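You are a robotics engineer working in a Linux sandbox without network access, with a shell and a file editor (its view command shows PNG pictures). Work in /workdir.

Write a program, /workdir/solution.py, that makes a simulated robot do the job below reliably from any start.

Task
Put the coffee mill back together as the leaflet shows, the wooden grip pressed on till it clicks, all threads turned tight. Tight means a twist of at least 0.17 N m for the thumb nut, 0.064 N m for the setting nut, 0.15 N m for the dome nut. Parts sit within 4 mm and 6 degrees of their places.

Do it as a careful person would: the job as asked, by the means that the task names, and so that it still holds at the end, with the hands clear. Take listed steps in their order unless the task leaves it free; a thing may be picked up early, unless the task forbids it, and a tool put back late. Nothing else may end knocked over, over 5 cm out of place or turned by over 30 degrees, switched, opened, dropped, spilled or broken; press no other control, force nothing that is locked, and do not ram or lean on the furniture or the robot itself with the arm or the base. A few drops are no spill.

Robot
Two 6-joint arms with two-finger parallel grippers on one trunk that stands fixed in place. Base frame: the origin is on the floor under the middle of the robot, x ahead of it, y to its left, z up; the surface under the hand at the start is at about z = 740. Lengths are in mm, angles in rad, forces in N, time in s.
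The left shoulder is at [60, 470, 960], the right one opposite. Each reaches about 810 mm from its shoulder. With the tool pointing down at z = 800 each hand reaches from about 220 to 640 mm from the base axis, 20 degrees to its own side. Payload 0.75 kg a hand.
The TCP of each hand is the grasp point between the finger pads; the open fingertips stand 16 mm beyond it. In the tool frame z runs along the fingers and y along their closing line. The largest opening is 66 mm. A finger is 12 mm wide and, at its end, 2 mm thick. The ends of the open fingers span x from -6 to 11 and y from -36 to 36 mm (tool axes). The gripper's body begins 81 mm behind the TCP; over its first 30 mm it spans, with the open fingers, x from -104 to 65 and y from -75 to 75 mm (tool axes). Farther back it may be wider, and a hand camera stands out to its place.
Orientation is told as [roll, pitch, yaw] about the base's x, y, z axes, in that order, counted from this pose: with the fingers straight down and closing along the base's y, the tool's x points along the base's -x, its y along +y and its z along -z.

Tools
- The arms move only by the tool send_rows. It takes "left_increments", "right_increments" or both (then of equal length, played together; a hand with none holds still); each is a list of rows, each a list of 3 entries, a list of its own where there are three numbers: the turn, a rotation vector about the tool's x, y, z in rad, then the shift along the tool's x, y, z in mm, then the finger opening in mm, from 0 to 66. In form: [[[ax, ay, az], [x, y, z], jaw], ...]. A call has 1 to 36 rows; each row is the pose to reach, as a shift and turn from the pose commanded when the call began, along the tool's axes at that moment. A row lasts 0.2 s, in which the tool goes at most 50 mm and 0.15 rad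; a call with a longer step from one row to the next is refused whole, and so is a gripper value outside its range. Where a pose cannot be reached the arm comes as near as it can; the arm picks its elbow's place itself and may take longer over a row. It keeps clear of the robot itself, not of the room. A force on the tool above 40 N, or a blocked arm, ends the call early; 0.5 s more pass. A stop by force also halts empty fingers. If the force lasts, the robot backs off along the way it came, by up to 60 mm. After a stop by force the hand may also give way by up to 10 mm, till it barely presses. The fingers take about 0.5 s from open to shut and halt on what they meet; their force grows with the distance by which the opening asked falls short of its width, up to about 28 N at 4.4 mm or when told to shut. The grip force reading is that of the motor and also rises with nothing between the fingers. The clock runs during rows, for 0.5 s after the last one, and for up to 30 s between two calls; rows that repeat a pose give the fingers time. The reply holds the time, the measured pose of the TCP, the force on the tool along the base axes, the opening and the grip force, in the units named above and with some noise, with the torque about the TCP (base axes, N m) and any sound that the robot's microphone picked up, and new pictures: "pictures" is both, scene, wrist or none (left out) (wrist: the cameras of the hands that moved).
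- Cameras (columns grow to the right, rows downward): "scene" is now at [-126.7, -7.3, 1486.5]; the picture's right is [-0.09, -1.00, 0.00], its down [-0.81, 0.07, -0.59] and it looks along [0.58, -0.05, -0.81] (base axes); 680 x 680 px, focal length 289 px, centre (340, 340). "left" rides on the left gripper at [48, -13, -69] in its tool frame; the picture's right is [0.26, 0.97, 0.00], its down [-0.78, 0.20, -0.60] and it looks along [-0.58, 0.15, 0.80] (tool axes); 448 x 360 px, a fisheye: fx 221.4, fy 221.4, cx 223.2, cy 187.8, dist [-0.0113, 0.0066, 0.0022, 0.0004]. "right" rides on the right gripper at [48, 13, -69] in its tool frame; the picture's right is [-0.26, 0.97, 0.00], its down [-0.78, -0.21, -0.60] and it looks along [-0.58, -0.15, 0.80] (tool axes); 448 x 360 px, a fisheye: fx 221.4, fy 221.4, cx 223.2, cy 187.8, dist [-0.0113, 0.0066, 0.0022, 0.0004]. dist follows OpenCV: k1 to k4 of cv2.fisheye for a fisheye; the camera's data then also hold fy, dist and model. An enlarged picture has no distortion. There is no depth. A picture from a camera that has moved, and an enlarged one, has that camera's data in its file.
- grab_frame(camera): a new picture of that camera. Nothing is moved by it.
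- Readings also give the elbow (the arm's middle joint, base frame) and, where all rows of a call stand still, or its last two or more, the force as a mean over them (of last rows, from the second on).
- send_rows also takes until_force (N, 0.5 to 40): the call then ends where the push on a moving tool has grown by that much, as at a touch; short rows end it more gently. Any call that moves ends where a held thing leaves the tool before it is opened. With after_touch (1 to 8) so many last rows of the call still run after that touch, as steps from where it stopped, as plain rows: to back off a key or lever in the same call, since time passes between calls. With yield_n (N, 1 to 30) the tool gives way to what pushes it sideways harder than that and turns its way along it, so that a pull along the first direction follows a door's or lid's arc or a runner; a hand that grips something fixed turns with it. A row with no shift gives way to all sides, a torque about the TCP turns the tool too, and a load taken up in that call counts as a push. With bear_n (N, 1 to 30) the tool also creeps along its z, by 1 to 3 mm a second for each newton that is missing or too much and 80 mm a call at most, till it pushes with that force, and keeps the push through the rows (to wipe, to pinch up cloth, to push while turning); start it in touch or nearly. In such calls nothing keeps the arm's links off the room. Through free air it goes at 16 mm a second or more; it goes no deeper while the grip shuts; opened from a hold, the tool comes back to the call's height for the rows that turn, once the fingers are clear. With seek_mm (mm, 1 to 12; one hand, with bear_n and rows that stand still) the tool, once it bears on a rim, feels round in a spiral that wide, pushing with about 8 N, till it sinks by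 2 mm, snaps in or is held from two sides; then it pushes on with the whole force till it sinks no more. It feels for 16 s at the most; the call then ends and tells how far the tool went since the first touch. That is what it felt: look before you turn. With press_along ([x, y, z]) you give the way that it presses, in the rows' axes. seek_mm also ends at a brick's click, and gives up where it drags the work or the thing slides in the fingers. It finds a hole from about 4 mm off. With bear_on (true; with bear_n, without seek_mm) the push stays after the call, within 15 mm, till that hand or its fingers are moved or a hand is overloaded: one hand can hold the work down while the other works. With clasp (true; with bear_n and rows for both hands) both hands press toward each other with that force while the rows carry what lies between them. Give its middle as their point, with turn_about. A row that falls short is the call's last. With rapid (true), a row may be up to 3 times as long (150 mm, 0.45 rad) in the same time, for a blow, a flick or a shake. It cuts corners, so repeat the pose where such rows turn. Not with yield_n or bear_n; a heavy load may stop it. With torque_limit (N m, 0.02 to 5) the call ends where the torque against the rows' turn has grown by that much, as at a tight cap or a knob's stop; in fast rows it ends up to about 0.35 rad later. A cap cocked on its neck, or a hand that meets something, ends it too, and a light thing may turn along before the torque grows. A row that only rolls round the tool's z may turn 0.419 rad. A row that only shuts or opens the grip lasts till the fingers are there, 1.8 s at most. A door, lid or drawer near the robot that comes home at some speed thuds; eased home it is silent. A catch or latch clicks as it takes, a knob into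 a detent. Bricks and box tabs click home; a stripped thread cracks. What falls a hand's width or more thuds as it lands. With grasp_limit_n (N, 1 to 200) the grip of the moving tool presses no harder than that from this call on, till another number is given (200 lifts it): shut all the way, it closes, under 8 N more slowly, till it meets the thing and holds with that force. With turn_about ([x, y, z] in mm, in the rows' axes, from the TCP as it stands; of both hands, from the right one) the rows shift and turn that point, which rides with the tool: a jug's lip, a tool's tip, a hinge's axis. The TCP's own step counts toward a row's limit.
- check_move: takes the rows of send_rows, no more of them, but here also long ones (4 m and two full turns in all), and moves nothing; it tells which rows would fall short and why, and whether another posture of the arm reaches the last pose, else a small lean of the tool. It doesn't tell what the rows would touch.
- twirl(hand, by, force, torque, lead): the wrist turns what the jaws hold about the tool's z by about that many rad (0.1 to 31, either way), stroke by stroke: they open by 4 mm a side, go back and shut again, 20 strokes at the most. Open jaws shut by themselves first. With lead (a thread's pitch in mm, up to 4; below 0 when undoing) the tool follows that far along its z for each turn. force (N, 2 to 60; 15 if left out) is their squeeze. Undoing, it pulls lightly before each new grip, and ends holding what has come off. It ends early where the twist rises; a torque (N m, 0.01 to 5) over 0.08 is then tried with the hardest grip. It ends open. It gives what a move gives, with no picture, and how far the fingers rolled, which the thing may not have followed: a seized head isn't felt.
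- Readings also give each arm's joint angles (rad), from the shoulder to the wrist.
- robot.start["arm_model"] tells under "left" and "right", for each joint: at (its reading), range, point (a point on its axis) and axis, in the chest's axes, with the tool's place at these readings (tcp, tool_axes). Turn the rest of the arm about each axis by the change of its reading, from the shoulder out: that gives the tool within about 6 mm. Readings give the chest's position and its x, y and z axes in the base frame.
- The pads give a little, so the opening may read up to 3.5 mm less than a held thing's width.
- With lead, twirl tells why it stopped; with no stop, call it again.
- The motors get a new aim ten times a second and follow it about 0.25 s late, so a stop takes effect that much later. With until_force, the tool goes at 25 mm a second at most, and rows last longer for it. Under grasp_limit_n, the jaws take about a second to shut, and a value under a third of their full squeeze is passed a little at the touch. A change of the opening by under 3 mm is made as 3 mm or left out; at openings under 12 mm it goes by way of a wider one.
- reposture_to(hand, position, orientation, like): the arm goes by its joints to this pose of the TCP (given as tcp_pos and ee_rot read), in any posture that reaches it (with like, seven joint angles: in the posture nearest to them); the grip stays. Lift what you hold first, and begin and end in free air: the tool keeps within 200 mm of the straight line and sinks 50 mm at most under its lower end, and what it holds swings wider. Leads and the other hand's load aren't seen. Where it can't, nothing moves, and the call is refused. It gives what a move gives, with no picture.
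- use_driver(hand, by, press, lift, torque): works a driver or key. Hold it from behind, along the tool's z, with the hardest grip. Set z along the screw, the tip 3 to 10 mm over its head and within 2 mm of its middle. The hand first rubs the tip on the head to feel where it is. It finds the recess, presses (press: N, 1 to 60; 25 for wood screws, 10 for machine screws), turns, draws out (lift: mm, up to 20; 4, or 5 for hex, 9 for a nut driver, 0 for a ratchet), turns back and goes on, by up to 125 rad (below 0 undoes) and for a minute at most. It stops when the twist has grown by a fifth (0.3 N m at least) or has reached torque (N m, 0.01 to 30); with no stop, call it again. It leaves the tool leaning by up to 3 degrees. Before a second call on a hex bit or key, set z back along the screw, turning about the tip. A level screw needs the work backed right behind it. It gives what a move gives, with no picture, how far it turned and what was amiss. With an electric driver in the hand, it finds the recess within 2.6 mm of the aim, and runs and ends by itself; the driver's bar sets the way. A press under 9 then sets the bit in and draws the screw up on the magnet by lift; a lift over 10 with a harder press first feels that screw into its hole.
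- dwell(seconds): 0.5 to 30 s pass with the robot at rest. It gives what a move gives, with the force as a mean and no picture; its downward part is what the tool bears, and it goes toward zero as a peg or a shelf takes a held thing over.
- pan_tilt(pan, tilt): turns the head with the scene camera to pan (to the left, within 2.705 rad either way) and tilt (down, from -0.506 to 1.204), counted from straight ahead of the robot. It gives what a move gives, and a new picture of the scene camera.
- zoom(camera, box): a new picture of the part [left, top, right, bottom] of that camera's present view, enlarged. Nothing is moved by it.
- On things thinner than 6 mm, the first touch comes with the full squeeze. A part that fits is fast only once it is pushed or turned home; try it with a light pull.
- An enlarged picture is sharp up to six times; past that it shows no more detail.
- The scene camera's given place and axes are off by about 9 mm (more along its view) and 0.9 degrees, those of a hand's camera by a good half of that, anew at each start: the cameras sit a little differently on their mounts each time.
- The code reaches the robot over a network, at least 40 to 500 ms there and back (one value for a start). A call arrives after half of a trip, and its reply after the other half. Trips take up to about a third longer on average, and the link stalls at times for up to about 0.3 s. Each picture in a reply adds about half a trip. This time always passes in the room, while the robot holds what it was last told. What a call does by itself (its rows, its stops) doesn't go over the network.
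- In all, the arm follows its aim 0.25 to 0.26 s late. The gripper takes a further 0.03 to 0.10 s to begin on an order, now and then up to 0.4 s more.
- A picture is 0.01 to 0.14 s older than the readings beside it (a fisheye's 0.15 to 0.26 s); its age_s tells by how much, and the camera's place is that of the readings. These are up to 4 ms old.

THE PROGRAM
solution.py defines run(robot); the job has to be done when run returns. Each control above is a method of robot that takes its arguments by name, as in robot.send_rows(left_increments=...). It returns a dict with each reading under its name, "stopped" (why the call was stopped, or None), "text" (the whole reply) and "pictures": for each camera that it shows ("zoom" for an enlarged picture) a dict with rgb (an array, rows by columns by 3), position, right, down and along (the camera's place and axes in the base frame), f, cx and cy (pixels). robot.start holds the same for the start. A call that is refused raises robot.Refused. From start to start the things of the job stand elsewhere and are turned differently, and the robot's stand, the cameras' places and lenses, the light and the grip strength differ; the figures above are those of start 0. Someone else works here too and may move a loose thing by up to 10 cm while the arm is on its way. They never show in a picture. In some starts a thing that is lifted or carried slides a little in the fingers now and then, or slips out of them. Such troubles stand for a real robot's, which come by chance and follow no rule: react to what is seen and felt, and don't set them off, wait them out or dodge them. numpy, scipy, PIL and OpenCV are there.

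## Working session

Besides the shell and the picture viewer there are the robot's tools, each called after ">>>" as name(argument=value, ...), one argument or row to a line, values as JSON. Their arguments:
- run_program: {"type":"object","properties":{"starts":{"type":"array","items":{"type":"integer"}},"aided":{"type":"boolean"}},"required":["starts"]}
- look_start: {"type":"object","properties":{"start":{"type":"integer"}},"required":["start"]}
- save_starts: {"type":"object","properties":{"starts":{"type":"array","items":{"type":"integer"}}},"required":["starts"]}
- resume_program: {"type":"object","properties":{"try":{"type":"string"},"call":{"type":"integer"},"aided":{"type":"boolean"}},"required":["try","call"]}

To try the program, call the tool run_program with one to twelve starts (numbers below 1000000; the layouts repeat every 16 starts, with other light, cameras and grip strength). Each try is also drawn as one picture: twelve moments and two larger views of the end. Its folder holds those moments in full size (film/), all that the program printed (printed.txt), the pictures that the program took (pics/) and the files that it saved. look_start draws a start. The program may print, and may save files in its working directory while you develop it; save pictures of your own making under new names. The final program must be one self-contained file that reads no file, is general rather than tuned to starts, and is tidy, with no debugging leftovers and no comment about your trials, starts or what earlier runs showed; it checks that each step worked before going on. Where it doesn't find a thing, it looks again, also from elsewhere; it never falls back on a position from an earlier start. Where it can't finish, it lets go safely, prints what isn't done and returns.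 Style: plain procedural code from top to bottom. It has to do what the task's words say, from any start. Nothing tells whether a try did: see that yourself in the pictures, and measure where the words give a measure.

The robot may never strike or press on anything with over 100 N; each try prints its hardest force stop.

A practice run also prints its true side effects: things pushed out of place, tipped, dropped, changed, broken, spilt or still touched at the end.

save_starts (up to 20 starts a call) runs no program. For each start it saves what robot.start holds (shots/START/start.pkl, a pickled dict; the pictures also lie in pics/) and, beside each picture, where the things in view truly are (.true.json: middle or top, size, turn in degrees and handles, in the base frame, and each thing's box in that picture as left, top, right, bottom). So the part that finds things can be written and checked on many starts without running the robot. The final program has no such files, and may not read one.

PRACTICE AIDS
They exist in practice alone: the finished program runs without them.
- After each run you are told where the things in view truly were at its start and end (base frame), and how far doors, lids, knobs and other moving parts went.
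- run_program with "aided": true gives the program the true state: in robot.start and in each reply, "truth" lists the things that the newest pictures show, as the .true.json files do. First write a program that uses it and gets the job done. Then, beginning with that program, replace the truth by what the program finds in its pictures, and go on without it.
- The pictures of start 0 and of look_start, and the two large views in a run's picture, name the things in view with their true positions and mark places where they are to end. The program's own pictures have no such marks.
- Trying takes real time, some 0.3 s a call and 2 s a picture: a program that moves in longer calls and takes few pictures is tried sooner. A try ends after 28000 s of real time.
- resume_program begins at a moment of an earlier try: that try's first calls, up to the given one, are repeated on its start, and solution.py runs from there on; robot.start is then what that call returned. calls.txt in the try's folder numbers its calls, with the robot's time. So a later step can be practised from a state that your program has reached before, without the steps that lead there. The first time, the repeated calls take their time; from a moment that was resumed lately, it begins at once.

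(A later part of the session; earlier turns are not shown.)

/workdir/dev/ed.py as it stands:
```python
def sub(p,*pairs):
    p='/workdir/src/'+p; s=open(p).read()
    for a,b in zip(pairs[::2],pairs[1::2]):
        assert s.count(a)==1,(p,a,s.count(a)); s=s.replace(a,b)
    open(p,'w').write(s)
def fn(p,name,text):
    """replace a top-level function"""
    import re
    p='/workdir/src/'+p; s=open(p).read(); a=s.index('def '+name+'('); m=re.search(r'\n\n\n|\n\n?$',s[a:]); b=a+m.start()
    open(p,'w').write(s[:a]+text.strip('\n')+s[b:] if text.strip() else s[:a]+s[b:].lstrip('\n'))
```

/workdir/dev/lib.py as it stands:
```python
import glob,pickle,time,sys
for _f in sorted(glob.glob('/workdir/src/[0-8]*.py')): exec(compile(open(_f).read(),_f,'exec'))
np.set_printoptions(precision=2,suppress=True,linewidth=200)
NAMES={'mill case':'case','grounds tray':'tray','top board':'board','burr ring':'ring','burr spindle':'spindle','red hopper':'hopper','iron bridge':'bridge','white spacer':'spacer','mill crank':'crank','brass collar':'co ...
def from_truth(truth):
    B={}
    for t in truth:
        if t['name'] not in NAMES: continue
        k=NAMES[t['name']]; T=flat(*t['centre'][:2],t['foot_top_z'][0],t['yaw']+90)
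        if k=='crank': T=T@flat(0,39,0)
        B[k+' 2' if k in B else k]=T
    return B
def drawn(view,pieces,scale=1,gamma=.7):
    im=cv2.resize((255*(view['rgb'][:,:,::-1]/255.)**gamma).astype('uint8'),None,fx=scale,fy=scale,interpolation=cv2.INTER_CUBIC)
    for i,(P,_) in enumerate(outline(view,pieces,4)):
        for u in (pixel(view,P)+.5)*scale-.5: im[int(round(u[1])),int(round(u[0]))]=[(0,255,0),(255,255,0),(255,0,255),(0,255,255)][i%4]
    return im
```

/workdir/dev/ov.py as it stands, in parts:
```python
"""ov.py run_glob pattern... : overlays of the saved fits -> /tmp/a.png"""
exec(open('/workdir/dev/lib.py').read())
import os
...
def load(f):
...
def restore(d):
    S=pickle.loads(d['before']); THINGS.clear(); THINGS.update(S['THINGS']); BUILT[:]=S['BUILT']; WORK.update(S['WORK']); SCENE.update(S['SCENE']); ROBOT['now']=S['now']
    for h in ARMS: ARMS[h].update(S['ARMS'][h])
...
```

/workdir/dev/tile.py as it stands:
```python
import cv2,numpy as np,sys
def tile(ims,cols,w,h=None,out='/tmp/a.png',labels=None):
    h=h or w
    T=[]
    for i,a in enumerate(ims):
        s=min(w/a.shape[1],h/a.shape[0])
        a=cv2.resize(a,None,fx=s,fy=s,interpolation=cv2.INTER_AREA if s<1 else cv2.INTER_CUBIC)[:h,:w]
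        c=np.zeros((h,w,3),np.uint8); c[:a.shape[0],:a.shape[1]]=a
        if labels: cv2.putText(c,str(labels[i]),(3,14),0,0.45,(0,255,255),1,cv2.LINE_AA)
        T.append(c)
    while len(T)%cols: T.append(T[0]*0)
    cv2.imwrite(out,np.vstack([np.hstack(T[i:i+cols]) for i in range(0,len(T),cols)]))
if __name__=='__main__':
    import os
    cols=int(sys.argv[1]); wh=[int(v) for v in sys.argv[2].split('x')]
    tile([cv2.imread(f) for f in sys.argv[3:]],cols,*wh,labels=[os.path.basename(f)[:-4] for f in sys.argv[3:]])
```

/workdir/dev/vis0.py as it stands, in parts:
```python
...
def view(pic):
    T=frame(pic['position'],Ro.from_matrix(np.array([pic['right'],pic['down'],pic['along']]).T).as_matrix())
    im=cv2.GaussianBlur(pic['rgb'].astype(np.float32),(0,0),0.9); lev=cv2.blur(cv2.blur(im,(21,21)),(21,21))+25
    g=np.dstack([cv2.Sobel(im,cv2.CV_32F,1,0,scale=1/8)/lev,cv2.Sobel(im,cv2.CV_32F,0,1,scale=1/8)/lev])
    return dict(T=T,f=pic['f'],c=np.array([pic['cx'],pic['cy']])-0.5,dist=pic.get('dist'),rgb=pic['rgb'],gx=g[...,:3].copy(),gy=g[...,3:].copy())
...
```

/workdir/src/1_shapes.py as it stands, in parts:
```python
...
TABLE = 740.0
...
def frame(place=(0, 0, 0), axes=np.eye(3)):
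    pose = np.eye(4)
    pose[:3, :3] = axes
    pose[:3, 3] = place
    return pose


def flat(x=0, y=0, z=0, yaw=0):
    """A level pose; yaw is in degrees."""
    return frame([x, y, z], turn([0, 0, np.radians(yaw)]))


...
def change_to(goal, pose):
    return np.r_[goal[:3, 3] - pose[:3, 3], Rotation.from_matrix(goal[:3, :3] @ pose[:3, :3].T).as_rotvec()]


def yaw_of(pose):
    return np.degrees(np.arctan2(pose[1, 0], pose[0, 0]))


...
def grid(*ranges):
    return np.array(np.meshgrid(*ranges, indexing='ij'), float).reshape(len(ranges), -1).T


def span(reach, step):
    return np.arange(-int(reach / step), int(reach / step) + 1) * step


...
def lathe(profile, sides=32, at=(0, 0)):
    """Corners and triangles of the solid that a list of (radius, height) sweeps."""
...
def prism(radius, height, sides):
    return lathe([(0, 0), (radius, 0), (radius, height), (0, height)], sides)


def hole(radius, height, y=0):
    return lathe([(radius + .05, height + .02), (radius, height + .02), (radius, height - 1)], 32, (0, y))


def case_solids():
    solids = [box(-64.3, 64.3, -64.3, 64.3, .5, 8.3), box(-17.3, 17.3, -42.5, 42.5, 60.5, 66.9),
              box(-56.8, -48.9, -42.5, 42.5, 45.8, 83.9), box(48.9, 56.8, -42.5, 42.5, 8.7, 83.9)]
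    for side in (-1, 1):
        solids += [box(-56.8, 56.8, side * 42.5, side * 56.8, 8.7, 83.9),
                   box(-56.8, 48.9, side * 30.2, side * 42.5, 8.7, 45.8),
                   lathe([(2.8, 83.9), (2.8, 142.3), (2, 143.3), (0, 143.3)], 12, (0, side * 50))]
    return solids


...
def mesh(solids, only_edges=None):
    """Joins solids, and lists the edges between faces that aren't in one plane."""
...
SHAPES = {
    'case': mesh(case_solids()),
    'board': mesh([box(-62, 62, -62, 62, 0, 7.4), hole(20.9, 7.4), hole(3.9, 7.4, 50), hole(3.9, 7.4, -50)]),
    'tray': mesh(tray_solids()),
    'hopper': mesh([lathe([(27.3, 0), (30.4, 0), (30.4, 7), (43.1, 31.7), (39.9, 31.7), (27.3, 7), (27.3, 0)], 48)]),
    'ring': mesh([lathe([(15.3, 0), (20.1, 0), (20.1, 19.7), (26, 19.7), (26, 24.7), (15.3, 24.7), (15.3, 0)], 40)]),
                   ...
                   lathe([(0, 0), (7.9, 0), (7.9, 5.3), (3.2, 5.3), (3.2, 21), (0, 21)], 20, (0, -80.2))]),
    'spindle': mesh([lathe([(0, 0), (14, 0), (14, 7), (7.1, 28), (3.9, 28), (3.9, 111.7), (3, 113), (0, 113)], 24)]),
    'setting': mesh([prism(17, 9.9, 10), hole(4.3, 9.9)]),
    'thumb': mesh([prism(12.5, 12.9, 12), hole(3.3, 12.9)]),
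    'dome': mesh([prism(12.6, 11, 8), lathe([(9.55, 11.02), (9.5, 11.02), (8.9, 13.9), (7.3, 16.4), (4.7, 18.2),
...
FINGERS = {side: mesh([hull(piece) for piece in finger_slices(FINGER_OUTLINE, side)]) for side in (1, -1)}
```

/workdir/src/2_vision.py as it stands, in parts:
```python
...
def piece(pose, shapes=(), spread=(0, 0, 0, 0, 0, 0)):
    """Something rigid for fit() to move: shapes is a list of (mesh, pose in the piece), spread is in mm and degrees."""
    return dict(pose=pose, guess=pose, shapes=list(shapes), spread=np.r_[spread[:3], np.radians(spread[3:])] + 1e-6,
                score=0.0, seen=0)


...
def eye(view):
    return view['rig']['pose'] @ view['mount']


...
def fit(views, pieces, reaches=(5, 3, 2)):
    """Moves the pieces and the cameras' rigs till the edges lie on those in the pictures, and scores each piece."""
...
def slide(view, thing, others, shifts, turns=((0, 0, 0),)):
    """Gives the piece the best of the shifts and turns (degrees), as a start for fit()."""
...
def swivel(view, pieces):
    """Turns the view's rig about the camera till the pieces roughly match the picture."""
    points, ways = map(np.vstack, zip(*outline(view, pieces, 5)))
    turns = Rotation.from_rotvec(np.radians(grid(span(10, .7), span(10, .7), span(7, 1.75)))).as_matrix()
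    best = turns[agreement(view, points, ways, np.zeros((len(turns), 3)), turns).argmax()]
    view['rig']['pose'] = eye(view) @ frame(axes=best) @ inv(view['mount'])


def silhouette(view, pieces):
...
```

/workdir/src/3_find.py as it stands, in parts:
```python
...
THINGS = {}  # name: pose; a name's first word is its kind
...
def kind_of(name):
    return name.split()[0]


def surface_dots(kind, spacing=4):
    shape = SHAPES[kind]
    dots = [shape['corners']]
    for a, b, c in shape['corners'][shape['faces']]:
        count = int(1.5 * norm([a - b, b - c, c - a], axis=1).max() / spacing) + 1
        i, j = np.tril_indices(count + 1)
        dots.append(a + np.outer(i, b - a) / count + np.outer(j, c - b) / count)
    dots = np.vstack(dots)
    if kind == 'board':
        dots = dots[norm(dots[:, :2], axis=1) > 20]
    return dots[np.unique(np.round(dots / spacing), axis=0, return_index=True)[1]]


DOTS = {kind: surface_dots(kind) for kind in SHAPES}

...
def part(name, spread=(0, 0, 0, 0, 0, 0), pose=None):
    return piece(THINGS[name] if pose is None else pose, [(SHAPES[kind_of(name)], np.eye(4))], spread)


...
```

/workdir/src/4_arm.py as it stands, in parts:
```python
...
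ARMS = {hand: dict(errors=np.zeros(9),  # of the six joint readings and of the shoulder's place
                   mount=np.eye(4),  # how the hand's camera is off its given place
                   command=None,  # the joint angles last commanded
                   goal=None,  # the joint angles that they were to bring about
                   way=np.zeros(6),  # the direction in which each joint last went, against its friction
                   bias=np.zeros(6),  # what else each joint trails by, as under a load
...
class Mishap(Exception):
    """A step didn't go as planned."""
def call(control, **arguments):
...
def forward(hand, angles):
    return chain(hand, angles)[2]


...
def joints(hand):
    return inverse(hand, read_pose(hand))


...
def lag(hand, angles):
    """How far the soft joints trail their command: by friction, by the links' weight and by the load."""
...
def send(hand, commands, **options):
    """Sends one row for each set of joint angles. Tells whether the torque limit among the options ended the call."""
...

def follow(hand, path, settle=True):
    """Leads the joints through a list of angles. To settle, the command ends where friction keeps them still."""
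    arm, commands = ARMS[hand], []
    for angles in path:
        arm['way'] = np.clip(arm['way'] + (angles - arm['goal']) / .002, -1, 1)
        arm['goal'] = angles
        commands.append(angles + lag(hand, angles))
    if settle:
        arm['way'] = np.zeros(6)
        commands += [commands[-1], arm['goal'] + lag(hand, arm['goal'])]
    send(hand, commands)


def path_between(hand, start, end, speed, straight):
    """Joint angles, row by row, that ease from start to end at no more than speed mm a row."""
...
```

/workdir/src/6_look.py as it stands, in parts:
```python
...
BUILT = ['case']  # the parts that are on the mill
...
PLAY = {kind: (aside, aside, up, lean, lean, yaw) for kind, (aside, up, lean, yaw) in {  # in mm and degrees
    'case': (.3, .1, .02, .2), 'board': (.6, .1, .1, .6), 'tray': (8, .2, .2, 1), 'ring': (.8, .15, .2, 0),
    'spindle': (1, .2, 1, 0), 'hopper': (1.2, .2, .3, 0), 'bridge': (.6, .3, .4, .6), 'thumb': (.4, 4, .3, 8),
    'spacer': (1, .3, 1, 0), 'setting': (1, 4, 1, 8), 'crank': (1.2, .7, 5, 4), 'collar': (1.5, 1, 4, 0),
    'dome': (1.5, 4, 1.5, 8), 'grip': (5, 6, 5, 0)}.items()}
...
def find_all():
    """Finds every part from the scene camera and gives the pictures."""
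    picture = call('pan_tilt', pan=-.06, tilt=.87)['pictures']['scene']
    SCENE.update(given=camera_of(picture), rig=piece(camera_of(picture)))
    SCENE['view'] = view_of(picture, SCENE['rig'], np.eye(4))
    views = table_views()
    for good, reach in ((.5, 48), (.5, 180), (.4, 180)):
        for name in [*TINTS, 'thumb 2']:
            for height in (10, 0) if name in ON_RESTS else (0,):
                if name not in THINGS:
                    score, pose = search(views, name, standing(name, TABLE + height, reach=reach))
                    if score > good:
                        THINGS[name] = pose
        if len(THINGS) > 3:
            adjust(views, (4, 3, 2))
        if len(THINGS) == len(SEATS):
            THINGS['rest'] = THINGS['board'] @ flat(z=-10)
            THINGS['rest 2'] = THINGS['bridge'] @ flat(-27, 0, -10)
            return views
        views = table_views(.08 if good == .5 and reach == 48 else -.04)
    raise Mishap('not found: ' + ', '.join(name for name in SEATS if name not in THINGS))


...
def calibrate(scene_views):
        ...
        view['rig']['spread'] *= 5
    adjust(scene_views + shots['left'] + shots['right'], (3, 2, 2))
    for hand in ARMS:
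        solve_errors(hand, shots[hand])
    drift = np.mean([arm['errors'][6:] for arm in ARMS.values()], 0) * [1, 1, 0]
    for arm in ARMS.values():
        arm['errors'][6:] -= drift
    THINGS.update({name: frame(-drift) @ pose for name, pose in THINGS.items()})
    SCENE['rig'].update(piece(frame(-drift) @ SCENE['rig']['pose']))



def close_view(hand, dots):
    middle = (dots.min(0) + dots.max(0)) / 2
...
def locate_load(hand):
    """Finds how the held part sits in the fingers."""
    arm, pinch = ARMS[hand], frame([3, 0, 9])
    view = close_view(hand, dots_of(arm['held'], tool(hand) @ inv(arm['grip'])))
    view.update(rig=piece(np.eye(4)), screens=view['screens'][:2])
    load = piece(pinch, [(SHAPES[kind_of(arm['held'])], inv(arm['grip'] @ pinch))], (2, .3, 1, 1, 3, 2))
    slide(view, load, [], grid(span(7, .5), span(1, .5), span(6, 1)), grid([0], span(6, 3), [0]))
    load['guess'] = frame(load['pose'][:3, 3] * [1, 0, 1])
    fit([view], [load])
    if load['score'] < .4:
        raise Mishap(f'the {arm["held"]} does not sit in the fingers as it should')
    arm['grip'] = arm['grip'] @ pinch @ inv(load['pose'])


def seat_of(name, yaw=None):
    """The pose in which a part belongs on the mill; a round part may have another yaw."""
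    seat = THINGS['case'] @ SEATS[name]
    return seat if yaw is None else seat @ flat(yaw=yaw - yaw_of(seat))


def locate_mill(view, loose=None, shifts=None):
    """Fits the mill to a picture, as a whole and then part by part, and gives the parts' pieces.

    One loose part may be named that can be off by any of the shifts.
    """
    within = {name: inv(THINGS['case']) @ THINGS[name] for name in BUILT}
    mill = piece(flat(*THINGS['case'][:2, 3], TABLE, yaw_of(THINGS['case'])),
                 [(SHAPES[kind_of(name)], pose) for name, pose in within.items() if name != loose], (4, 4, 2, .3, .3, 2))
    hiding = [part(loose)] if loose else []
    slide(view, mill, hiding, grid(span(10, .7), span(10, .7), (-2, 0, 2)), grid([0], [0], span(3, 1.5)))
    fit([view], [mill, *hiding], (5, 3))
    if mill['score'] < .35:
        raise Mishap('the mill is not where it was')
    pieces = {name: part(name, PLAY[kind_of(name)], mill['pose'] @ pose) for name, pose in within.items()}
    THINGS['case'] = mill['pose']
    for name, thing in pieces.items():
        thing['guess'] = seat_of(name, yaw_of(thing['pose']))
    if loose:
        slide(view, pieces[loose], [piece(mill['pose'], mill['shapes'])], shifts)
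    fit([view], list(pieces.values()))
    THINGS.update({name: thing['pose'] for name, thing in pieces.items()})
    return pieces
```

```bash
cd /workdir; mkdir -p backup/src_b; cp src/*.py backup/src_b/; grep -v "^     " runs/044_start0/log.txt | sed -n '/step 1 /,$p' | cut -c1-170 | head -120
```

```text
[55 92s] ======== step 1 case cpu 7
[55 92s] put_aside thumb 2
[58 104s] locate left True 0.81/203 moved [ 0.4 -1.3  1.3] thumb 2 [388.   73.1 741.3] y11 ERR[3.  4.1 1.8] dy0.2 t0.0/0
[62 112s] take left thumb 2 [388.2  70.  760.6] az176/t-0 miss [ 0.5  3.1 -0.8 -0.2  0.2 -0.1] w 22.1
[73 131s] glide True 1 at0 [-1.1  1.5 -0.4] end [-0.8  1.1 -2.2 21.9]
[73 131s] let_go [319.2 221.  756.3] az-45/t-0 w 22.3
[77 136s] locate left True 0.76/198 moved [-1.7  1.3  1.1] thumb 2 [317.3 222.3 741.1] y144 ERR[1.3 5.3 1.6] dy0.8 t0.0/0
[80 146s] locate right True 0.77/473 moved [ 0.5 -0.8  0.7] case [591.7 -41.  740.8] y-1 ERR[4.7 7.  0.7] dy0.5 t0.0/0
[83 152s] take right case [588.3 -90.8 831.5] az-1/t35 miss [-0.7 -0.2  0.5  0.1 -0.1  0.1] w 13.7
[98 178s] glide False 1 
[98 178s] let_go [313.9  45.8 830. ] az89/t36 w 13.7
[102 183s] locate right True 0.72/471 moved [-0.8 -2.3 -1.1] case [263.7  49.4 738.9] y90 ERR[ 3.7  3.4 -1.2] dy1.1 t0.0/0
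[102 183s] ======== step 2 top board cpu 10
[105 195s] locate left True 0.93/156 moved [0.2 0.4 2.5] board [672.3 163.7 751.9] y-17 ERR[1.3 9.7 1.6] dy0.5 t0.0/0
[109 202s] take left board [679.7 204.1 772.1] az-17/t35 miss [ 1.6 -0.4  0.   0.1  0.1 -0.2] w 40.1
[112 212s] load 0.95/137 [-2.8 -0.5  0.7  0.   0.1  0. ] board [263.5  17.1 911.7] y-90 ERR[4.5 4.1 1.4] dy0.9 t0.3/0
[113 212s] mill [-0.7  1.3  1.3  0.1 -0.   0.6] cas 0.73/68
[113 212s]    . case [263.   50.7 740.1] y91 ERR[2.9 4.6 0. ] dy1.6 t0.1/0
[128 227s] glide True 4 at0 [ 0.4 -0.   0.4] end [ 0.1  0.2 -4.4  1.8]
[159 253s] glide True 57.5 at0 [ -0.2   0.1 -38.8] end [  0.7  -1.7 -57.5  11.1]
[159 253s] let_go [305.2  55.7 846.4] az-90/t36 w 40.1
[163 259s] mill [ 1.6 -0.3  1.2  0.  -0.5  0. ] cas 0.76/96 boa 0.94/184
[163 259s]    . case [264.6  50.4 741.3] y91 ERR[4.  4.2 1.2] dy1.6 t0.5/0
[163 259s]    . board [263.9  49.9 826.3] y-90 ERR[3.9 4.8 1. ] dy1.0 t0.5/0
[163 259s] ======== step 3 tray cpu 11
[163 259s] put_aside tray
[165 268s] locate left True 0.85/559 moved [0.3 0.3 1. ] tray [488.4  86.3 741. ] y16 ERR[1.9 7.1 0.7] dy0.9 t0.0/0
[169 275s] take left tray [465.3  77.3 774.2] az16/t0 miss [-1.3 -2.3 -3.2  0.4 -0.4  0.1] w 56.4
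[179 290s] glide False 1 
[179 290s] let_go [446.8  78.1 774.1] az60/t0 w 56.4
[183 296s] locate left True 0.84/560 moved [-1.7 -0.7  0.7] tray [458.5 100.3 740.7] y61 ERR[1.2 5.8 0.4] dy1.0 t0.0/0
[186 307s] locate right True 0.91/416 moved [ 2.2 -1.1 -2.5] tray [460.7  99.3 738.3] y61 ERR[ 3.4  4.7 -2.1] dy1.0 t0.0/0
[189 313s] take right tray [446.5  74.1 772.5] az61/t35 miss [-1.1  0.2  0.1  0.  -0.2  0. ] w 55.9
[192 323s] load 0.88/374 [-0.2 -0.3 -0.3  0.3  0.3 -0.2] tray [267.2 -96.2 770. ] y90 ERR[ 7.   4.3 -0.3] dy0.4 t0.6/0
[193 323s] mill [ 1.1  0.2 -2.5 -0.7  0.4 -0.8] cas 0.74/142 boa 0.95/99
[193 323s]    . case [265.7  50.6 738.8] y90 ERR[ 5.6  5.3 -1.3] dy0.8 t0.6/0
[193 323s]    . board [265.7  51.2 823.6] y-91 ERR[ 5.7  6.2 -1.7] dy0.2 t0.5/0
[201 340s] let_go [265.4 -28.1 784.6] az90/t36 w 55.9
[204 345s] ======== step 4 shutting the tray cpu 13
[206 349s] mill [-1.4 -1.6 -0.3  0.3  0.2  0.6] cas 0.75/313 boa 0.95/160 tra 0.84/319
[206 349s]    . case [264.3  49.  738.5] y90 ERR[ 4.5  3.3 -1.6] dy1.5 t0.3/0
[206 349s]    . tray [265.7   1.  748.5] y90 ERR[ 5.7  2.4 -1.8] dy0.1 t0.3/0
[223 380s] mill [ 2.2  3.   0.2  0.  -0.2  0.1] cas 0.84/410 boa 0.97/141 tra 0.79/149
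[223 380s]    . case [266.5  52.  738.7] y91 ERR[ 5.4  2.3 -1.4] dy0.5 t0.2/0
[223 380s]    . tray [267.1  39.7 748.2] y91 ERR[ 5.1  2.1 -2.2] dy0.1 t0.1/0
[223 380s] ======== step 5 burr ring cpu 14
[225 385s] locate right True 0.98/391 moved [ 2.2 -1.   1. ] ring [ 551.1 -176.   741. ] y-1 ERR[7.1 6.  1.3] dy0.0 t0.0/0
[230 393s] take right ring [ 552.  -175.3  775. ] az74/t0 miss [-1.  -0.7 -1.  -0.1 -0.1  0. ] w 49.7
[233 403s] load 0.96/381 [ 1.6 -0.2  1.1  0.2  0.4  0.8] ring [279.3  60.7 861.6] y-30 ERR[ 3.3  3.9 -2.1] dy0.0 t0.7/0
[234 403s] mill [-1.2  1.6  0.3  0.3  0.   0.1] cas 0.69/34 boa 0.77/148 tra 0.00/0
[234 403s]    . case [265.3  53.6 739. ] y91 ERR[ 4.2  3.4 -1.1] dy0.6 t0.1/0
[234 403s]    . tray [265.4  41.  748.7] y91 ERR[ 3.4  3.4 -1.7] dy0.2 t0.1/0
[250 419s] glide True 4 at0 [0.3 0.1 0.1] end [ 0.3  0.1 -4.7  1.3]
[256 424s] glide True 15.0 at0 [ 0.3  0.1 -4.7] end [  0.1   0.  -17.3  -0.1]
[256 424s] let_go [266.2  54.3 848.4] az46/t0 w 49.7
[260 429s] mill [-0.4 -0.4 -1.1  0.2 -0.1  1.4] cas 0.74/67 boa 0.83/190 tra 0.00/0 rin 0.97/237
[260 429s]    . case [264.9  53.2 737.9] y92 ERR[ 3.7  2.8 -2.2] dy2.1 t0.4/0
[260 429s]    . ring [264.6  52.5 810.9] y-28 ERR[ 3.6  3.4 -1.8] dy0.0 t0.3/0
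[260 429s] ======== step 6 spindle cpu 15
[262 434s] locate right True 0.88/127 moved [ 0.9 -0.1  0.9] spindle [ 478.9 -224.8  740.9] y1 ERR[6.9 6.2 0.4] dy-0.0 t0.0/0
[266 442s] take right spindle [ 479.  -225.2  840.9] az31/t12 miss [ 0.7 -0.4 -0.1  0.1  0.1  0.1] w 6.7
[269 451s] load 0.91/96 [-0.5 -0.6  3.8  0.2 -0.   0.1] spindle [268.7  68.5 858.8] y47 ERR[ 3.9  5.1 -5.7] dy-0.0 t0.6/0
[270 451s] mill [ 1.2 -0.   0.1 -0.1 -0.  -0. ] cas 0.77/64 boa 0.90/140 tra 0.30/15 rin 0.95/186
[270 451s]    . case [266.1  53.1 737.9] y92 ERR[ 4.8  2.8 -2.2] dy2.0 t0.3/0
[270 451s]    . ring [265.2  52.3 811. ] y-28 ERR[ 4.1  3.2 -1.7] dy-0.0 t0.3/0
[287 468s] glide True 4 at0 [-0.1 -1.3  0.1] end [-0.1 -0.4 -4.6  0.6]
[299 478s] glide True 27 at0 [-0.1 -0.4 -4.6] end [  0.3  -0.6 -28.1   0.4]
[299 478s] let_go [264.6  51.2 911.5] az77/t12 w 6.7
[303 483s] mill [-0.7 -1.4 -0.2 -0.3 -0.1 -0.2] cas 0.74/129 boa 0.94/279 tra 0.38/21 rin 0.96/180 spi 0.87/115
[303 483s]    . case [265.4  51.7 737.7] y92 ERR[ 4.   1.8 -2.4] dy1.8 t0.3/0
[303 483s]    . spindle [263.7  49.1 807.7] y46 ERR[ 3.7  3.6 -2.8] dy0.0 t0.5/0
[303 483s] ======== step 7 hopper cpu 15
[305 491s] locate right True 0.99/403 moved [0.9 0.1 1.6] hopper [ 652.2 -226.9  741.6] y-0 ERR[7.2 8.1 1.4] dy0.0 t0.0/0
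[309 498s] take right hopper [ 617.3 -250.4  773.9] az-61/t-0 miss [-1.  -0.2 -1.4 -0.1 -0.1  0.4] w 1.2
[312 507s] load 0.96/273 [ 1.6 -0.4  1.2 -0.1 -0.9  0.1] hopper [276.2  61.  934.5] y106 ERR[ 3.   3.8 -1.6] dy0.0 t0.8/1
[313 507s] mill [-1.1  1.1  0.8  0.5  0.2 -0.2] cas 0.70/140 boa 0.82/237 tra 0.41/32 rin 0.93/222 spi 0.89/119
[313 507s]    . case [264.2  52.8 738.5] y92 ERR[ 3.1  2.2 -1.6] dy1.6 t0.5/0
[313 507s]    . spindle [263.1  49.3 808.5] y46 ERR[ 3.3  3.6 -2. ] dy-0.0 t0.3/0
[329 526s] glide True 4 at0 [ 1.  -0.2 -0.8] end [ 0.9 -0.2 -4.3  1.3]
[329 526s] glide True 4 at0 [ 0.9 -0.2 -4.3] end [ 0.9 -0.2 -4.3  1.3]
[329 526s] let_go [297.   25.  864.7] az46/t-1 w 1.2
[333 531s] mill [-1.   0.  -0.3  0.4  0.3  0.1] cas 0.65/142 boa 0.78/181 tra 0.50/27 rin 0.95/170 spi 0.93/126 hop 0.97/345
[333 531s]    . case [263.3  52.8 738.2] y92 ERR[ 2.5  1.7 -1.9] dy1.7 t0.9/0
[333 531s]    . spindle [263.2  49.5 808.2] y46 ERR[ 3.4  3.8 -2.3] dy0.0 t0.4/0
[333 531s]    . hopper [263.7  50.5 831.5] y106 ERR[ 2.7  3.6 -1.7] dy0.0 t0.2/0
[333 531s] ======== step 8 bridge cpu 16
[335 536s] locate right True 0.90/258 moved [ 2.3 -0.8 -0.4] bridge [ 397.7 -107.3  749.4] y-7 ERR[ 6.7  4.7 -0.7] dy0.5 t0.0/0
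[339 543s] take right bridge [ 399.3 -107.   763.7] az83/t-0 miss [-0.5 -1.6 -1.3  0.1  0.  -0.1] w 17.5
[342 551s] load 0.88/182 [ 0.2  0.7 -3.1  0.6 -0.3  0.1] bridge [281.5  50.7 942.6] y-88 ERR[  1.5  -1.2 -14.5] dy0.9 t2.0/2
[343 551s] mill [ -2.4 -10.7  -4.9  -0.9  -0.2  -2.4] cas 0.11/14 boa 0.33/192 tra 0.00/0 rin 0.64/71 spi 0.44/4 hop 0.51/221
[343 551s]    . case [260.9  42.1 733.3] y89 ERR[-0.2 -7.9 -6.8] dy-0.7 t0.1/0
[343 551s]    . spindle [260.6  41.5 803.3] y44 ERR[ 0.4 -4.9 -7.2] dy0.0 t0.4/0
[343 551s]    . hopper [260.1  41.3 826.3] y104 ERR[-1.  -5.7 -6.8] dy0.0 t0.2/0
[357 566s] glide False 4 
[361 571s] load 0.88/186 [ 0.9 -1.1  3.9 -0.6  0.7  0. ] bridge [276.5  38.5 941.9] y-88 ERR[ 3.6  4.5 -2.2] dy0.8 t0.9/1
[362 571s] mill [ 1.1 11.3  5.4  0.5  1.2  1.7] cas 0.31/11 boa 0.90/198 tra 0.00/0 rin 0.84/118 spi 0.82/88 hop 0.98/206
[362 571s]    . case [262.   53.5 738.7] y91 ERR[ 2.4  2.8 -1.4] dy1.0 t1.2/0
[362 571s]    . spindle [263.   50.2 808.7] y46 ERR[ 3.   4.4 -1.8] dy0.0 t0.2/0
[362 571s]    . hopper [263.3  51.3 831.6] y106 ERR[ 2.4  4.2 -1.6] dy0.0 t0.4/0
[377 585s] glide True 4 at0 [ 0.1 -0.9  0. ] end [ 0.3  0.2 -4.6  0.5]
[389 596s] glide True 25 at0 [ 0.3  0.2 -4.6] end [  0.2  -0.7 -25.5  -0.2]
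[402 606s] glide False 57 
[409 614s] glide False 57 
[417 622s] glide False 57 
[428 632s] glide False 57 
[438 642s] glide False 57 
[448 652s] glide False 57 
[465 668s] glide True 57 at0 [  1.3  -0.  -36.3] end [  1.    0.5 -57.    4.8]
[465 668s] let_go [265.1  51.9 878.5] az1/t1 w 17.5
[469 674s] mill [ 2.4 -0.1 -0.8 -0.5 -1.2  0.5] cas 0.73/36 boa 0.95/199 tra 0.00/0 rin 0.92/121 spi 0.66/60 hop 0.96/305 bri 0.95/291
[469 674s]    . case [264.5  53.4 737.9] y91 ERR[ 3.3  3.3 -2.2] dy1.5 t0.1/0
[469 674s]    . spindle [263.4  52.5 807.9] y46 ERR[ 2.5  4.5 -2.6] dy0.0 t0.1/0
[469 674s]    . bridge [263.7  52.8 863. ] y-89 ERR[ 2.7  3.9 -3.1] dy1.5 t0.8/2
[469 674s] ======== step 9 first thumb nut cpu 17
[472 685s] locate left True 0.82/197 moved [ 0.9 -0.   1.3] thumb [413.9 195.2 741.3] y-9 ERR[1.9 6.2 1.7] dy0.4 t0.0/0
[476 692s] take left thumb [415.5 195.  759.7] az-54/t0 miss [-1.2  1.2  0.  -0.1 -0.4 -0. ] w 24.0
[479 698s] load 0.78/234 [ 1.3  0.1 -0.3 -0.5  0.2  0. ] thumb [327.5  50.4 911. ] y31 ERR[2.5 5.3 1.5] dy0.3 t0.9/1
[480 698s] mill [-1.1  0.9  3.4  0.2  0.3 -0.2] cas 0.56/13 boa 0.92/136 tra 0.00/0 rin 0.92/80 spi 0.72/27 hop 0.96/198 bri 0.95/146
[480 698s]    . case [263.4  54.2 741.2] y91 ERR[2.6 3.9 1.1] dy1.3 t0.3/0
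[480 698s]    . spindle [263.7  53.1 811.3] y46 ERR[2.7 4.9 0.8] dy0.0 t0.2/0
```

```bash
cd /workdir; ls runs/044_start4/v*.pkl | xargs -n1 basename | tr '\n' ' ' | cut -c300-; python3 dev/ov.py 044_start0:0343 044_start0:0362 044_start0:0469 044_start0:0480 044_start0:0501 044_start0:0505 044_start0:0583 044_start0:0669
```

```text
0_mill.pkl v0137_mill.pkl v0140_loc_tray.pkl v0157_loc_tray.pkl v0160_loc_tray.pkl v0167_load_tray.pkl v0168_mill.pkl v0180_mill.pkl v0197_mill.pkl v0199_loc_ring.pkl v0205_load_ring.pkl v0206_mill.pkl v0233_mill.pkl v0235_loc_spindle.pkl v0241_load_spindle.pkl v0242_mill.pkl v0273_mill.pkl v0275_loc_hopper.pkl v0281_load_hopper.pkl v0282_mill.pkl v0301_mill.pkl v0303_loc_bridge.pkl v0310_load_bridge.pkl v0311_mill.pkl v0364_mill.pkl v0367_loc_thumb.pkl v0373_load_thumb.pkl v0374_mill.pkl v0395_load_thumb.pkl v0396_mill.pkl v0418_load_thumb.pkl v0419_mill.pkl v0442_load_thumb.pkl v0443_mill.pkl v0465_load_thumb.pkl v0466_mill.pkl v0486_load_thumb.pkl v0487_mill.pkl v0508_load_thumb.pkl v0509_mill.pkl v0530_load_thumb.pkl v0531_mill.pkl v0555_load_thumb.pkl v0556_mill.pkl v0583_load_thumb.pkl v0584_mill.pkl 
(448, 448, 3) 8
```

View /tmp/a.png

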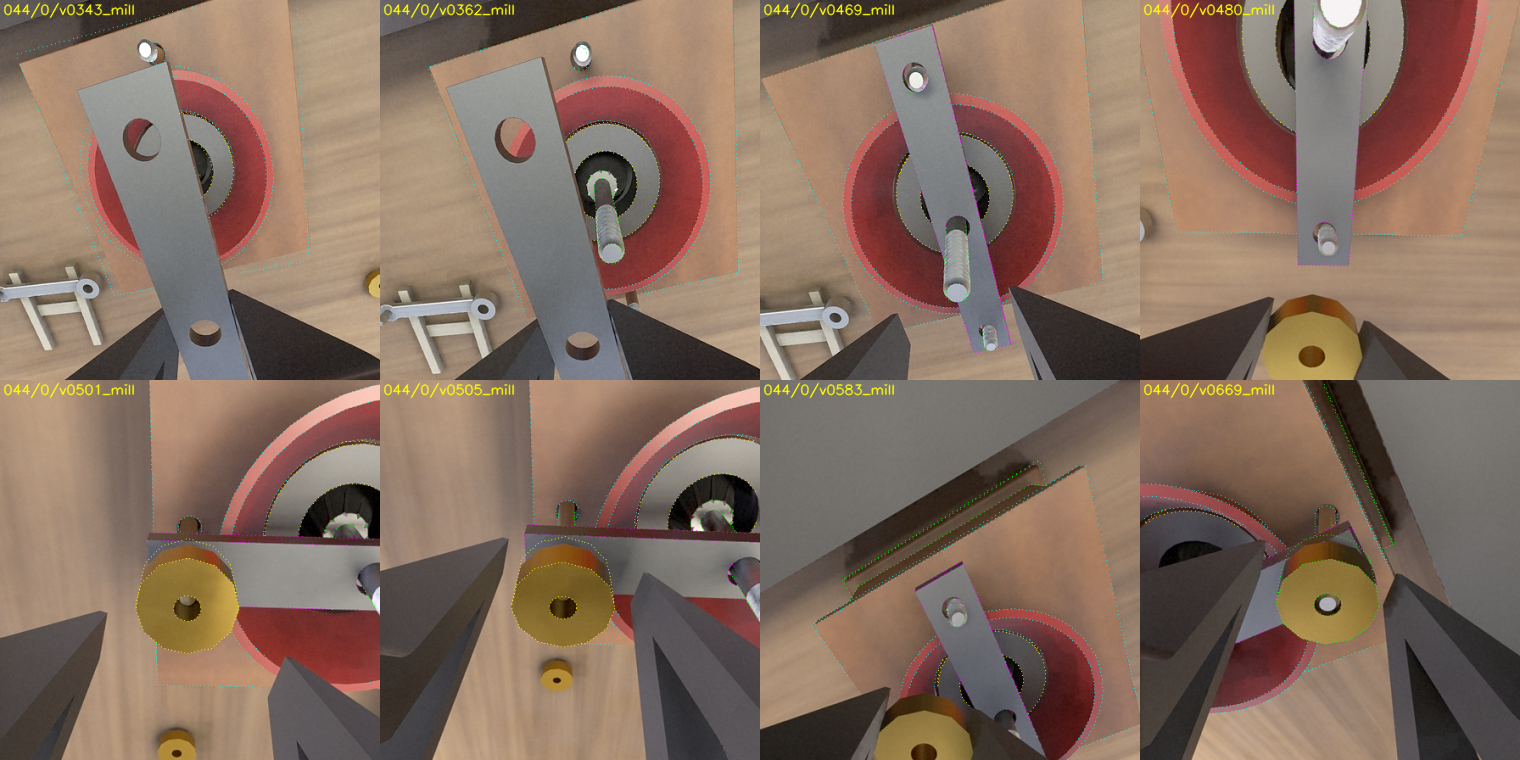

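```bash
cd /workdir; python3 - <<'E'
exec(open('dev/lib.py').read())
L=pickle.load(open('runs/044_start0/calls.pkl','rb'))
for n,c,r in L:
    if 339<=n<=346 or 357<=n<=363:
        print(n,c,r.get('t'),r.get('right_tcp_pos'),r.get('right_ee_rot'),r.get('right_joint angles'),r.get('right_force'), None if 'cmd' not in r else forward('right',r['cmd'])[:3,3])
        for t in r.get('truth') or []:
            if t['name'] in('iron bridge','mill case'): print('    ',t['name'],t['centre'],t['yaw'],t.get('tilt'))
E
```

```text
339 send_rows 543.2 [398.0, -117.1, 762.8] [-0.023, 0.082, 1.515] [0.836, 0.773, 0.0, 1.403, -0.082, 1.016, -0.635] [-2.7, -2.5, 0.3] [ 403.21 -109.99  776.24]
340 send_rows 545.6 [400.6, -116.6, 802.4] [-0.03, 0.084, 1.513] [0.834, 0.705, 0.0, 1.386, -0.086, 1.101, -0.641] [-1.4, -0.5, -1.3] [ 404.78 -110.83  817.78]
341 send_rows 551.0 [286.2, 41.8, 951.6] [-0.103, -0.037, 0.04] [1.182, 1.026, 0.0, 0.255, -0.08, 1.937, 1.117] [2.2, 3.7, -1.3] [284.93  42.8  979.46]
342 zoom None None None None None None
     mill case [261.0, 50.0, 812.0] 0.0 0
     iron bridge [280.0, 52.0, 960.0] -179.0 2
343 zoom None None None None None None
     mill case [261.0, 50.0, 812.0] 0.0 0
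     iron bridge [278.0, 49.0, 953.0] -179.0 1
344 send_rows 553.8 [261.4, 21.6, 950.0] [-0.064, -0.045, 0.051] [1.208, 0.7, 0.0, 0.876, -0.066, 1.606, 1.155] [-1.5, -3.9, -2.9] [262.65  26.35 972.64]
345 send_rows 555.6 [267.2, 32.9, 954.0] [-0.057, -0.056, 0.061] [1.208, 0.761, 0.0, 0.752, -0.075, 1.658, 1.141] [-1.6, -5.4, -1.4] [267.32  35.24 971.96]
346 send_rows 557.0 [266.7, 33.0, 940.8] [-0.054, -0.054, 0.065] [1.208, 0.756, 0.0, 0.808, -0.072, 1.606, 1.143] [3.2, 9.9, -0.4] [267.19  34.76 964.6 ]
357 send_rows 566.3 [267.0, 31.2, 934.0] [-0.038, -0.059, 0.061] [1.206, 0.73, 0.0, 0.876, -0.07, 1.546, 1.147] [3.5, 9.3, 3.4] [264.8   32.85 951.4 ]
358 send_rows 567.5 [267.0, 31.3, 934.1] [-0.038, -0.059, 0.061] [1.206, 0.73, 0.0, 0.874, -0.07, 1.546, 1.147] [0.5, 1.5, -0.1] [268.25  33.63 949.7 ]
359 send_rows 569.6 [266.5, 29.4, 951.2] [-0.08, -0.044, 0.058] [1.206, 0.771, 0.0, 0.744, -0.073, 1.682, 1.143] [-0.9, -4.7, -2.4] [267.1   32.43 970.42]
360 send_rows 570.8 [282.9, 29.7, 954.3] [-0.073, -0.044, 0.054] [1.176, 0.806, 0.0, 0.668, -0.07, 1.716, 1.115] [-3.0, -6.8, -2.9] [282.64  32.77 970.75]
361 zoom None None None None None None
     mill case [261.0, 50.0, 812.0] 0.0 0
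     iron bridge [273.0, 34.0, 947.0] -179.0 1
362 zoom None None None None None None
     mill case [261.0, 50.0, 812.0] 0.0 0
     iron bridge [273.0, 34.0, 947.0] -179.0 1
363 send_rows 573.2 [270.0, 42.2, 958.8] [-0.08, -0.059, 0.042] [1.213, 0.869, 0.0, 0.536, -0.087, 1.787, 1.157] [1.0, 2.9, 0.4] [268.86  44.79 975.02]
```

```bash
cd /workdir
python3 - <<'E'
exec(open('dev/ed.py').read())
sub('1_shapes.py',
"lathe([(2.8, 83.9), (2.8, 142.3), (2, 143.3), (0, 143.3)], 12, (0, side * 50))","lathe([(2.9, 83.9), (2.9, 141.3), (2.1, 143.6), (0, 143.6)], 16, (0, side * 50))",
"(3.9, 28), (3.9, 111.7), (3, 113)","(3.9, 28), (3.9, 110.5), (3, 113)",
"'thumb': mesh([prism(12.5, 12.9, 12), hole(3.3, 12.9)]),","'thumb': mesh([lathe([(0, 0), (6, 0), (6, 4.2), (12.5, 4.2), (12.5, 12.9), (0, 12.9)], 12), hole(3.3, 12.9)]),")
sub('2_vision.py',
"""    view['rig']['pose'] = eye(view) @ frame(axes=best) @ inv(view['mount'])
""","""    view['rig']['pose'] = eye(view) @ frame(axes=best) @ inv(view['mount'])
    view.update(maps=None, blur=None)
""")
sub('3_find.py',
"""def surface_dots(kind, spacing=4):
    shape = SHAPES[kind]
""","""def surface_dots(shape, spacing=4):
""",
"    if kind == 'board':\n        dots","    if shape is SHAPES['board']:\n        dots",
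"DOTS = {kind: surface_dots(kind) for kind in SHAPES}","DOTS = {kind: surface_dots(shape) for kind, shape in SHAPES.items()}\nFINGER_DOTS = {side: surface_dots(shape) for side, shape in FINGERS.items()}")
sub('4_arm.py',
"""        commands += [commands[-1], arm['goal'] + lag(hand, arm['goal'])]
    send(hand, commands)
""","""        commands += [commands[-1], arm['goal'] + lag(hand, arm['goal'])]
    send(hand, commands)
    if np.abs(joints(hand) - arm['goal']).max() > .03:
        wait_till_still(hand)
""",
"def follow(hand","""def wait_till_still(hand):
    for _ in range(12):
        before = joints(hand)
        call('dwell', seconds=.5)
        if np.abs(joints(hand) - before).max() < .004:
            return


def follow(hand""")
E
python3 - <<'E'
import sys; sys.path.insert(0,'/workdir/dev')
from ov import *
# refit loads with the new model
for f in sorted(glob.glob('/workdir/runs/044_start[04]/v*load_thumb*.pkl')):
    v,P,d=load(f); restore(d); hand=[h for h in ARMS if ARMS[h]['held']][0]; arm=ARMS[hand]
    if 'G' not in globals() or f.endswith('0373_load_thumb.pkl') or 'start0' in f: G=arm['grip']
    pinch=frame([3,0,9]); ld=piece(pinch,[(SHAPES['thumb'],inv(G@pinch))],(2,.3,1,1,3,2))
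    slide(v, ld, [], grid(span(7, .5), span(1, .5), span(6, 1)), grid([0], span(6, 3), [0]))
    ld['guess'] = frame(ld['pose'][:3, 3] * [1, 0, 1]); fit([v],[ld])
    print(f[-32:],f"{ld['score']:.2f}",change_to(ld['pose'],pinch)*[1,1,1,57,57,57])
E
```

```text
/044_start0/v0479_load_thumb.pkl 0.97 [ 1.5   0.01 -0.61 -0.49  0.69  0.08]
044_start0/v0582_load_thumb2.pkl 0.97 [-1.15  0.27 -1.36 -0.38  0.5   0.26]
/044_start4/v0373_load_thumb.pkl 0.93 [ 0.07 -0.91 -1.52  0.97  0.51 -0.04]
/044_start4/v0395_load_thumb.pkl 0.94 [-0.38 -0.73 -1.69  0.24  0.8  -0.16]
/044_start4/v0418_load_thumb.pkl 0.94 [-0.16 -0.9  -1.82  0.01  1.29 -0.19]
/044_start4/v0442_load_thumb.pkl 0.95 [-0.15 -0.97 -1.73 -0.05  1.32 -0.19]
/044_start4/v0465_load_thumb.pkl 0.95 [ 0.21 -0.8  -2.17 -0.14  1.58 -0.35]
/044_start4/v0486_load_thumb.pkl 0.95 [ 0.18 -1.28 -1.65 -0.1   1.47 -0.21]
/044_start4/v0508_load_thumb.pkl 0.95 [ 0.33 -0.99 -1.69 -0.19  2.08 -0.33]
/044_start4/v0530_load_thumb.pkl 0.95 [-0.12 -0.75 -1.64 -0.19  2.04 -0.32]
/044_start4/v0555_load_thumb.pkl 0.95 [-0.01 -0.78 -1.97 -0.27  1.98 -0.26]
/044_start4/v0583_load_thumb.pkl 0.95 [-0.27 -1.1  -1.89 -0.23  1.97 -0.21]
```

```bash
cd /workdir; python3 - <<'E'
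exec(open('dev/ed.py').read())
sub('6_look.py',"(2, .3, 1, 1, 3, 2))\n    slide(view, load, [], grid(span(7, .5), span(1, .5), span(6, 1))","(2, .8, 1, 1, 3, 2))\n    slide(view, load, [], grid(span(7, .5), span(1.5, .5), span(6, 1))",
"'case': (.3, .1, .02, .2)","'case': (1.2, .1, .02, 1)","'spindle': (1, .2, 1, 0)","'spindle': (1, .2, 2, 0)",
"SCENE['rig']['pose']))\n\n\n\ndef close","SCENE['rig']['pose']))\n\n\ndef close",
"            return views\n        views = table","            return [dict(view, maps=None, blur=None) for view in views]\n        views = table")
fn('6_look.py','locate_mill','''
def locate_mill(view, loose=(), shifts=grid(span(3, .3), span(3, .3), [0])):
    """Fits the mill to a picture, as a whole and then part by part, and gives the parts' pieces.

    The loose parts may be off by any of the shifts.
    """
    within = {name: inv(THINGS['case']) @ THINGS[name] for name in BUILT}
    mill = piece(flat(*THINGS['case'][:2, 3], TABLE, yaw_of(THINGS['case'])),
                 [(SHAPES[kind_of(name)], pose) for name, pose in within.items() if name not in loose],
                 (4, 4, 2, .3, .3, 2))
    hiding = [part(name) for name in loose]
    slide(view, mill, hiding, grid(span(10, .7), span(10, .7), (-2, 0, 2)), grid([0], [0], span(3, 1.5)))
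    fit([view], [mill, *hiding], (5, 3))
    if mill['score'] < .45:
        raise Mishap('the mill is not where it was')
    pieces = {name: part(name, PLAY[kind_of(name)], mill['pose'] @ pose) for name, pose in within.items()}
    THINGS['case'] = mill['pose']
    for name, thing in pieces.items():
        thing['guess'] = seat_of(name, yaw_of(thing['pose']))
    for name in loose:
        slide(view, pieces[name], [part(key, pose=pieces[key]['pose']) for key in BUILT if key != name], shifts)
    fit([view], list(pieces.values()))
    THINGS.update({name: thing['pose'] for name, thing in pieces.items()})
    return pieces
''')
E
cat > dev/t5.py <<'E'
import sys; sys.path.insert(0,'/workdir/dev')
import ov
from ov import *
ims=[];lab=[]
F=[f for a in sys.argv[2:] for f in sorted(glob.glob('/workdir/runs/%s/v*%s*mill.pkl'%tuple(a.split(':'))))]
_fit=ov.fit; SC=[]
def f2(v,p,*a):
    _fit(v,p,*a); SC.append(p[0]['score'])
ov.fit=f2
for f in F:
    v,P,d=load(f); restore(d); SC.clear()
    try: r=locate_mill(v,[n for n in sys.argv[1].split(',') if n in BUILT and len(BUILT)>1])
    except Mishap as e: print(f[-30:],e,SC); continue
    print(f[-24:],f'{SC[0]:.2f}',' '.join(f"{n[:3]} {t['score']:.2f}/{t['seen']}" for n,t in r.items()),'board in case',(inv(THINGS['case'])@THINGS['board'])[:3,3] if 'board' in r else '')
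    ims.append(drawn(v,list(r.values()))); lab.append(f[-24:])
tile(ims[:12],4,380,labels=lab)
E
python3 dev/t5.py case,spindle 044_start4:0311 044_start4:0364 044_start4:0374 044_start4:0396 044_start4:0466 044_start4:0584 044_start0:0343 044_start0:0362 044_start0:0583
```

```text
44_start4/v0311_mill.pkl 0.76 cas 0.44/4 boa 0.86/191 tra 0.00/0 rin 0.90/45 spi 0.38/3 hop 0.97/218 board in case [-0.19  1.68 85.13]
44_start4/v0364_mill.pkl 0.54 cas 0.87/40 boa 0.95/174 tra 0.00/0 rin 0.84/90 spi 0.74/52 hop 0.96/294 bri 0.95/213 board in case [ 0.73  1.16 84.88]
44_start4/v0374_mill.pkl 0.93 cas 0.52/22 boa 0.95/110 tra 0.00/0 rin 0.88/89 spi 0.65/49 hop 0.95/160 bri 0.92/186 board in case [ 0.27  1.42 84.89]
44_start4/v0396_mill.pkl 0.95 cas 0.52/22 boa 0.94/104 tra 0.00/0 rin 0.88/78 spi 0.72/60 hop 0.96/157 bri 0.92/191 board in case [ 0.08  1.31 84.88]
44_start4/v0466_mill.pkl 0.91 cas 0.59/22 boa 0.93/106 tra 0.00/0 rin 0.90/76 spi 0.69/59 hop 0.96/155 bri 0.85/190 board in case [-0.02  1.2  84.9 ]
44_start4/v0584_mill.pkl 0.95 cas 0.64/23 boa 0.95/97 tra 0.00/0 rin 0.91/93 spi 0.71/63 hop 0.96/161 bri 0.92/199 board in case [ 0.04  1.35 84.91]
runs/044_start0/v0343_mill.pkl the mill is not where it was [np.float64(0.42857142857142855)]
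44_start0/v0362_mill.pkl 0.80 cas 0.68/23 boa 0.91/197 tra 0.00/0 rin 0.82/115 spi 0.86/85 hop 0.97/206 board in case [-1.97 -0.69 85.01]
44_start0/v0583_mill.pkl 0.82 cas 0.76/198 boa 0.75/229 tra 0.00/0 rin 0.86/81 spi 0.00/0 hop 0.95/181 bri 0.95/154 thu 0.00/0 board in case [-0.74  0.32 85.02]
```

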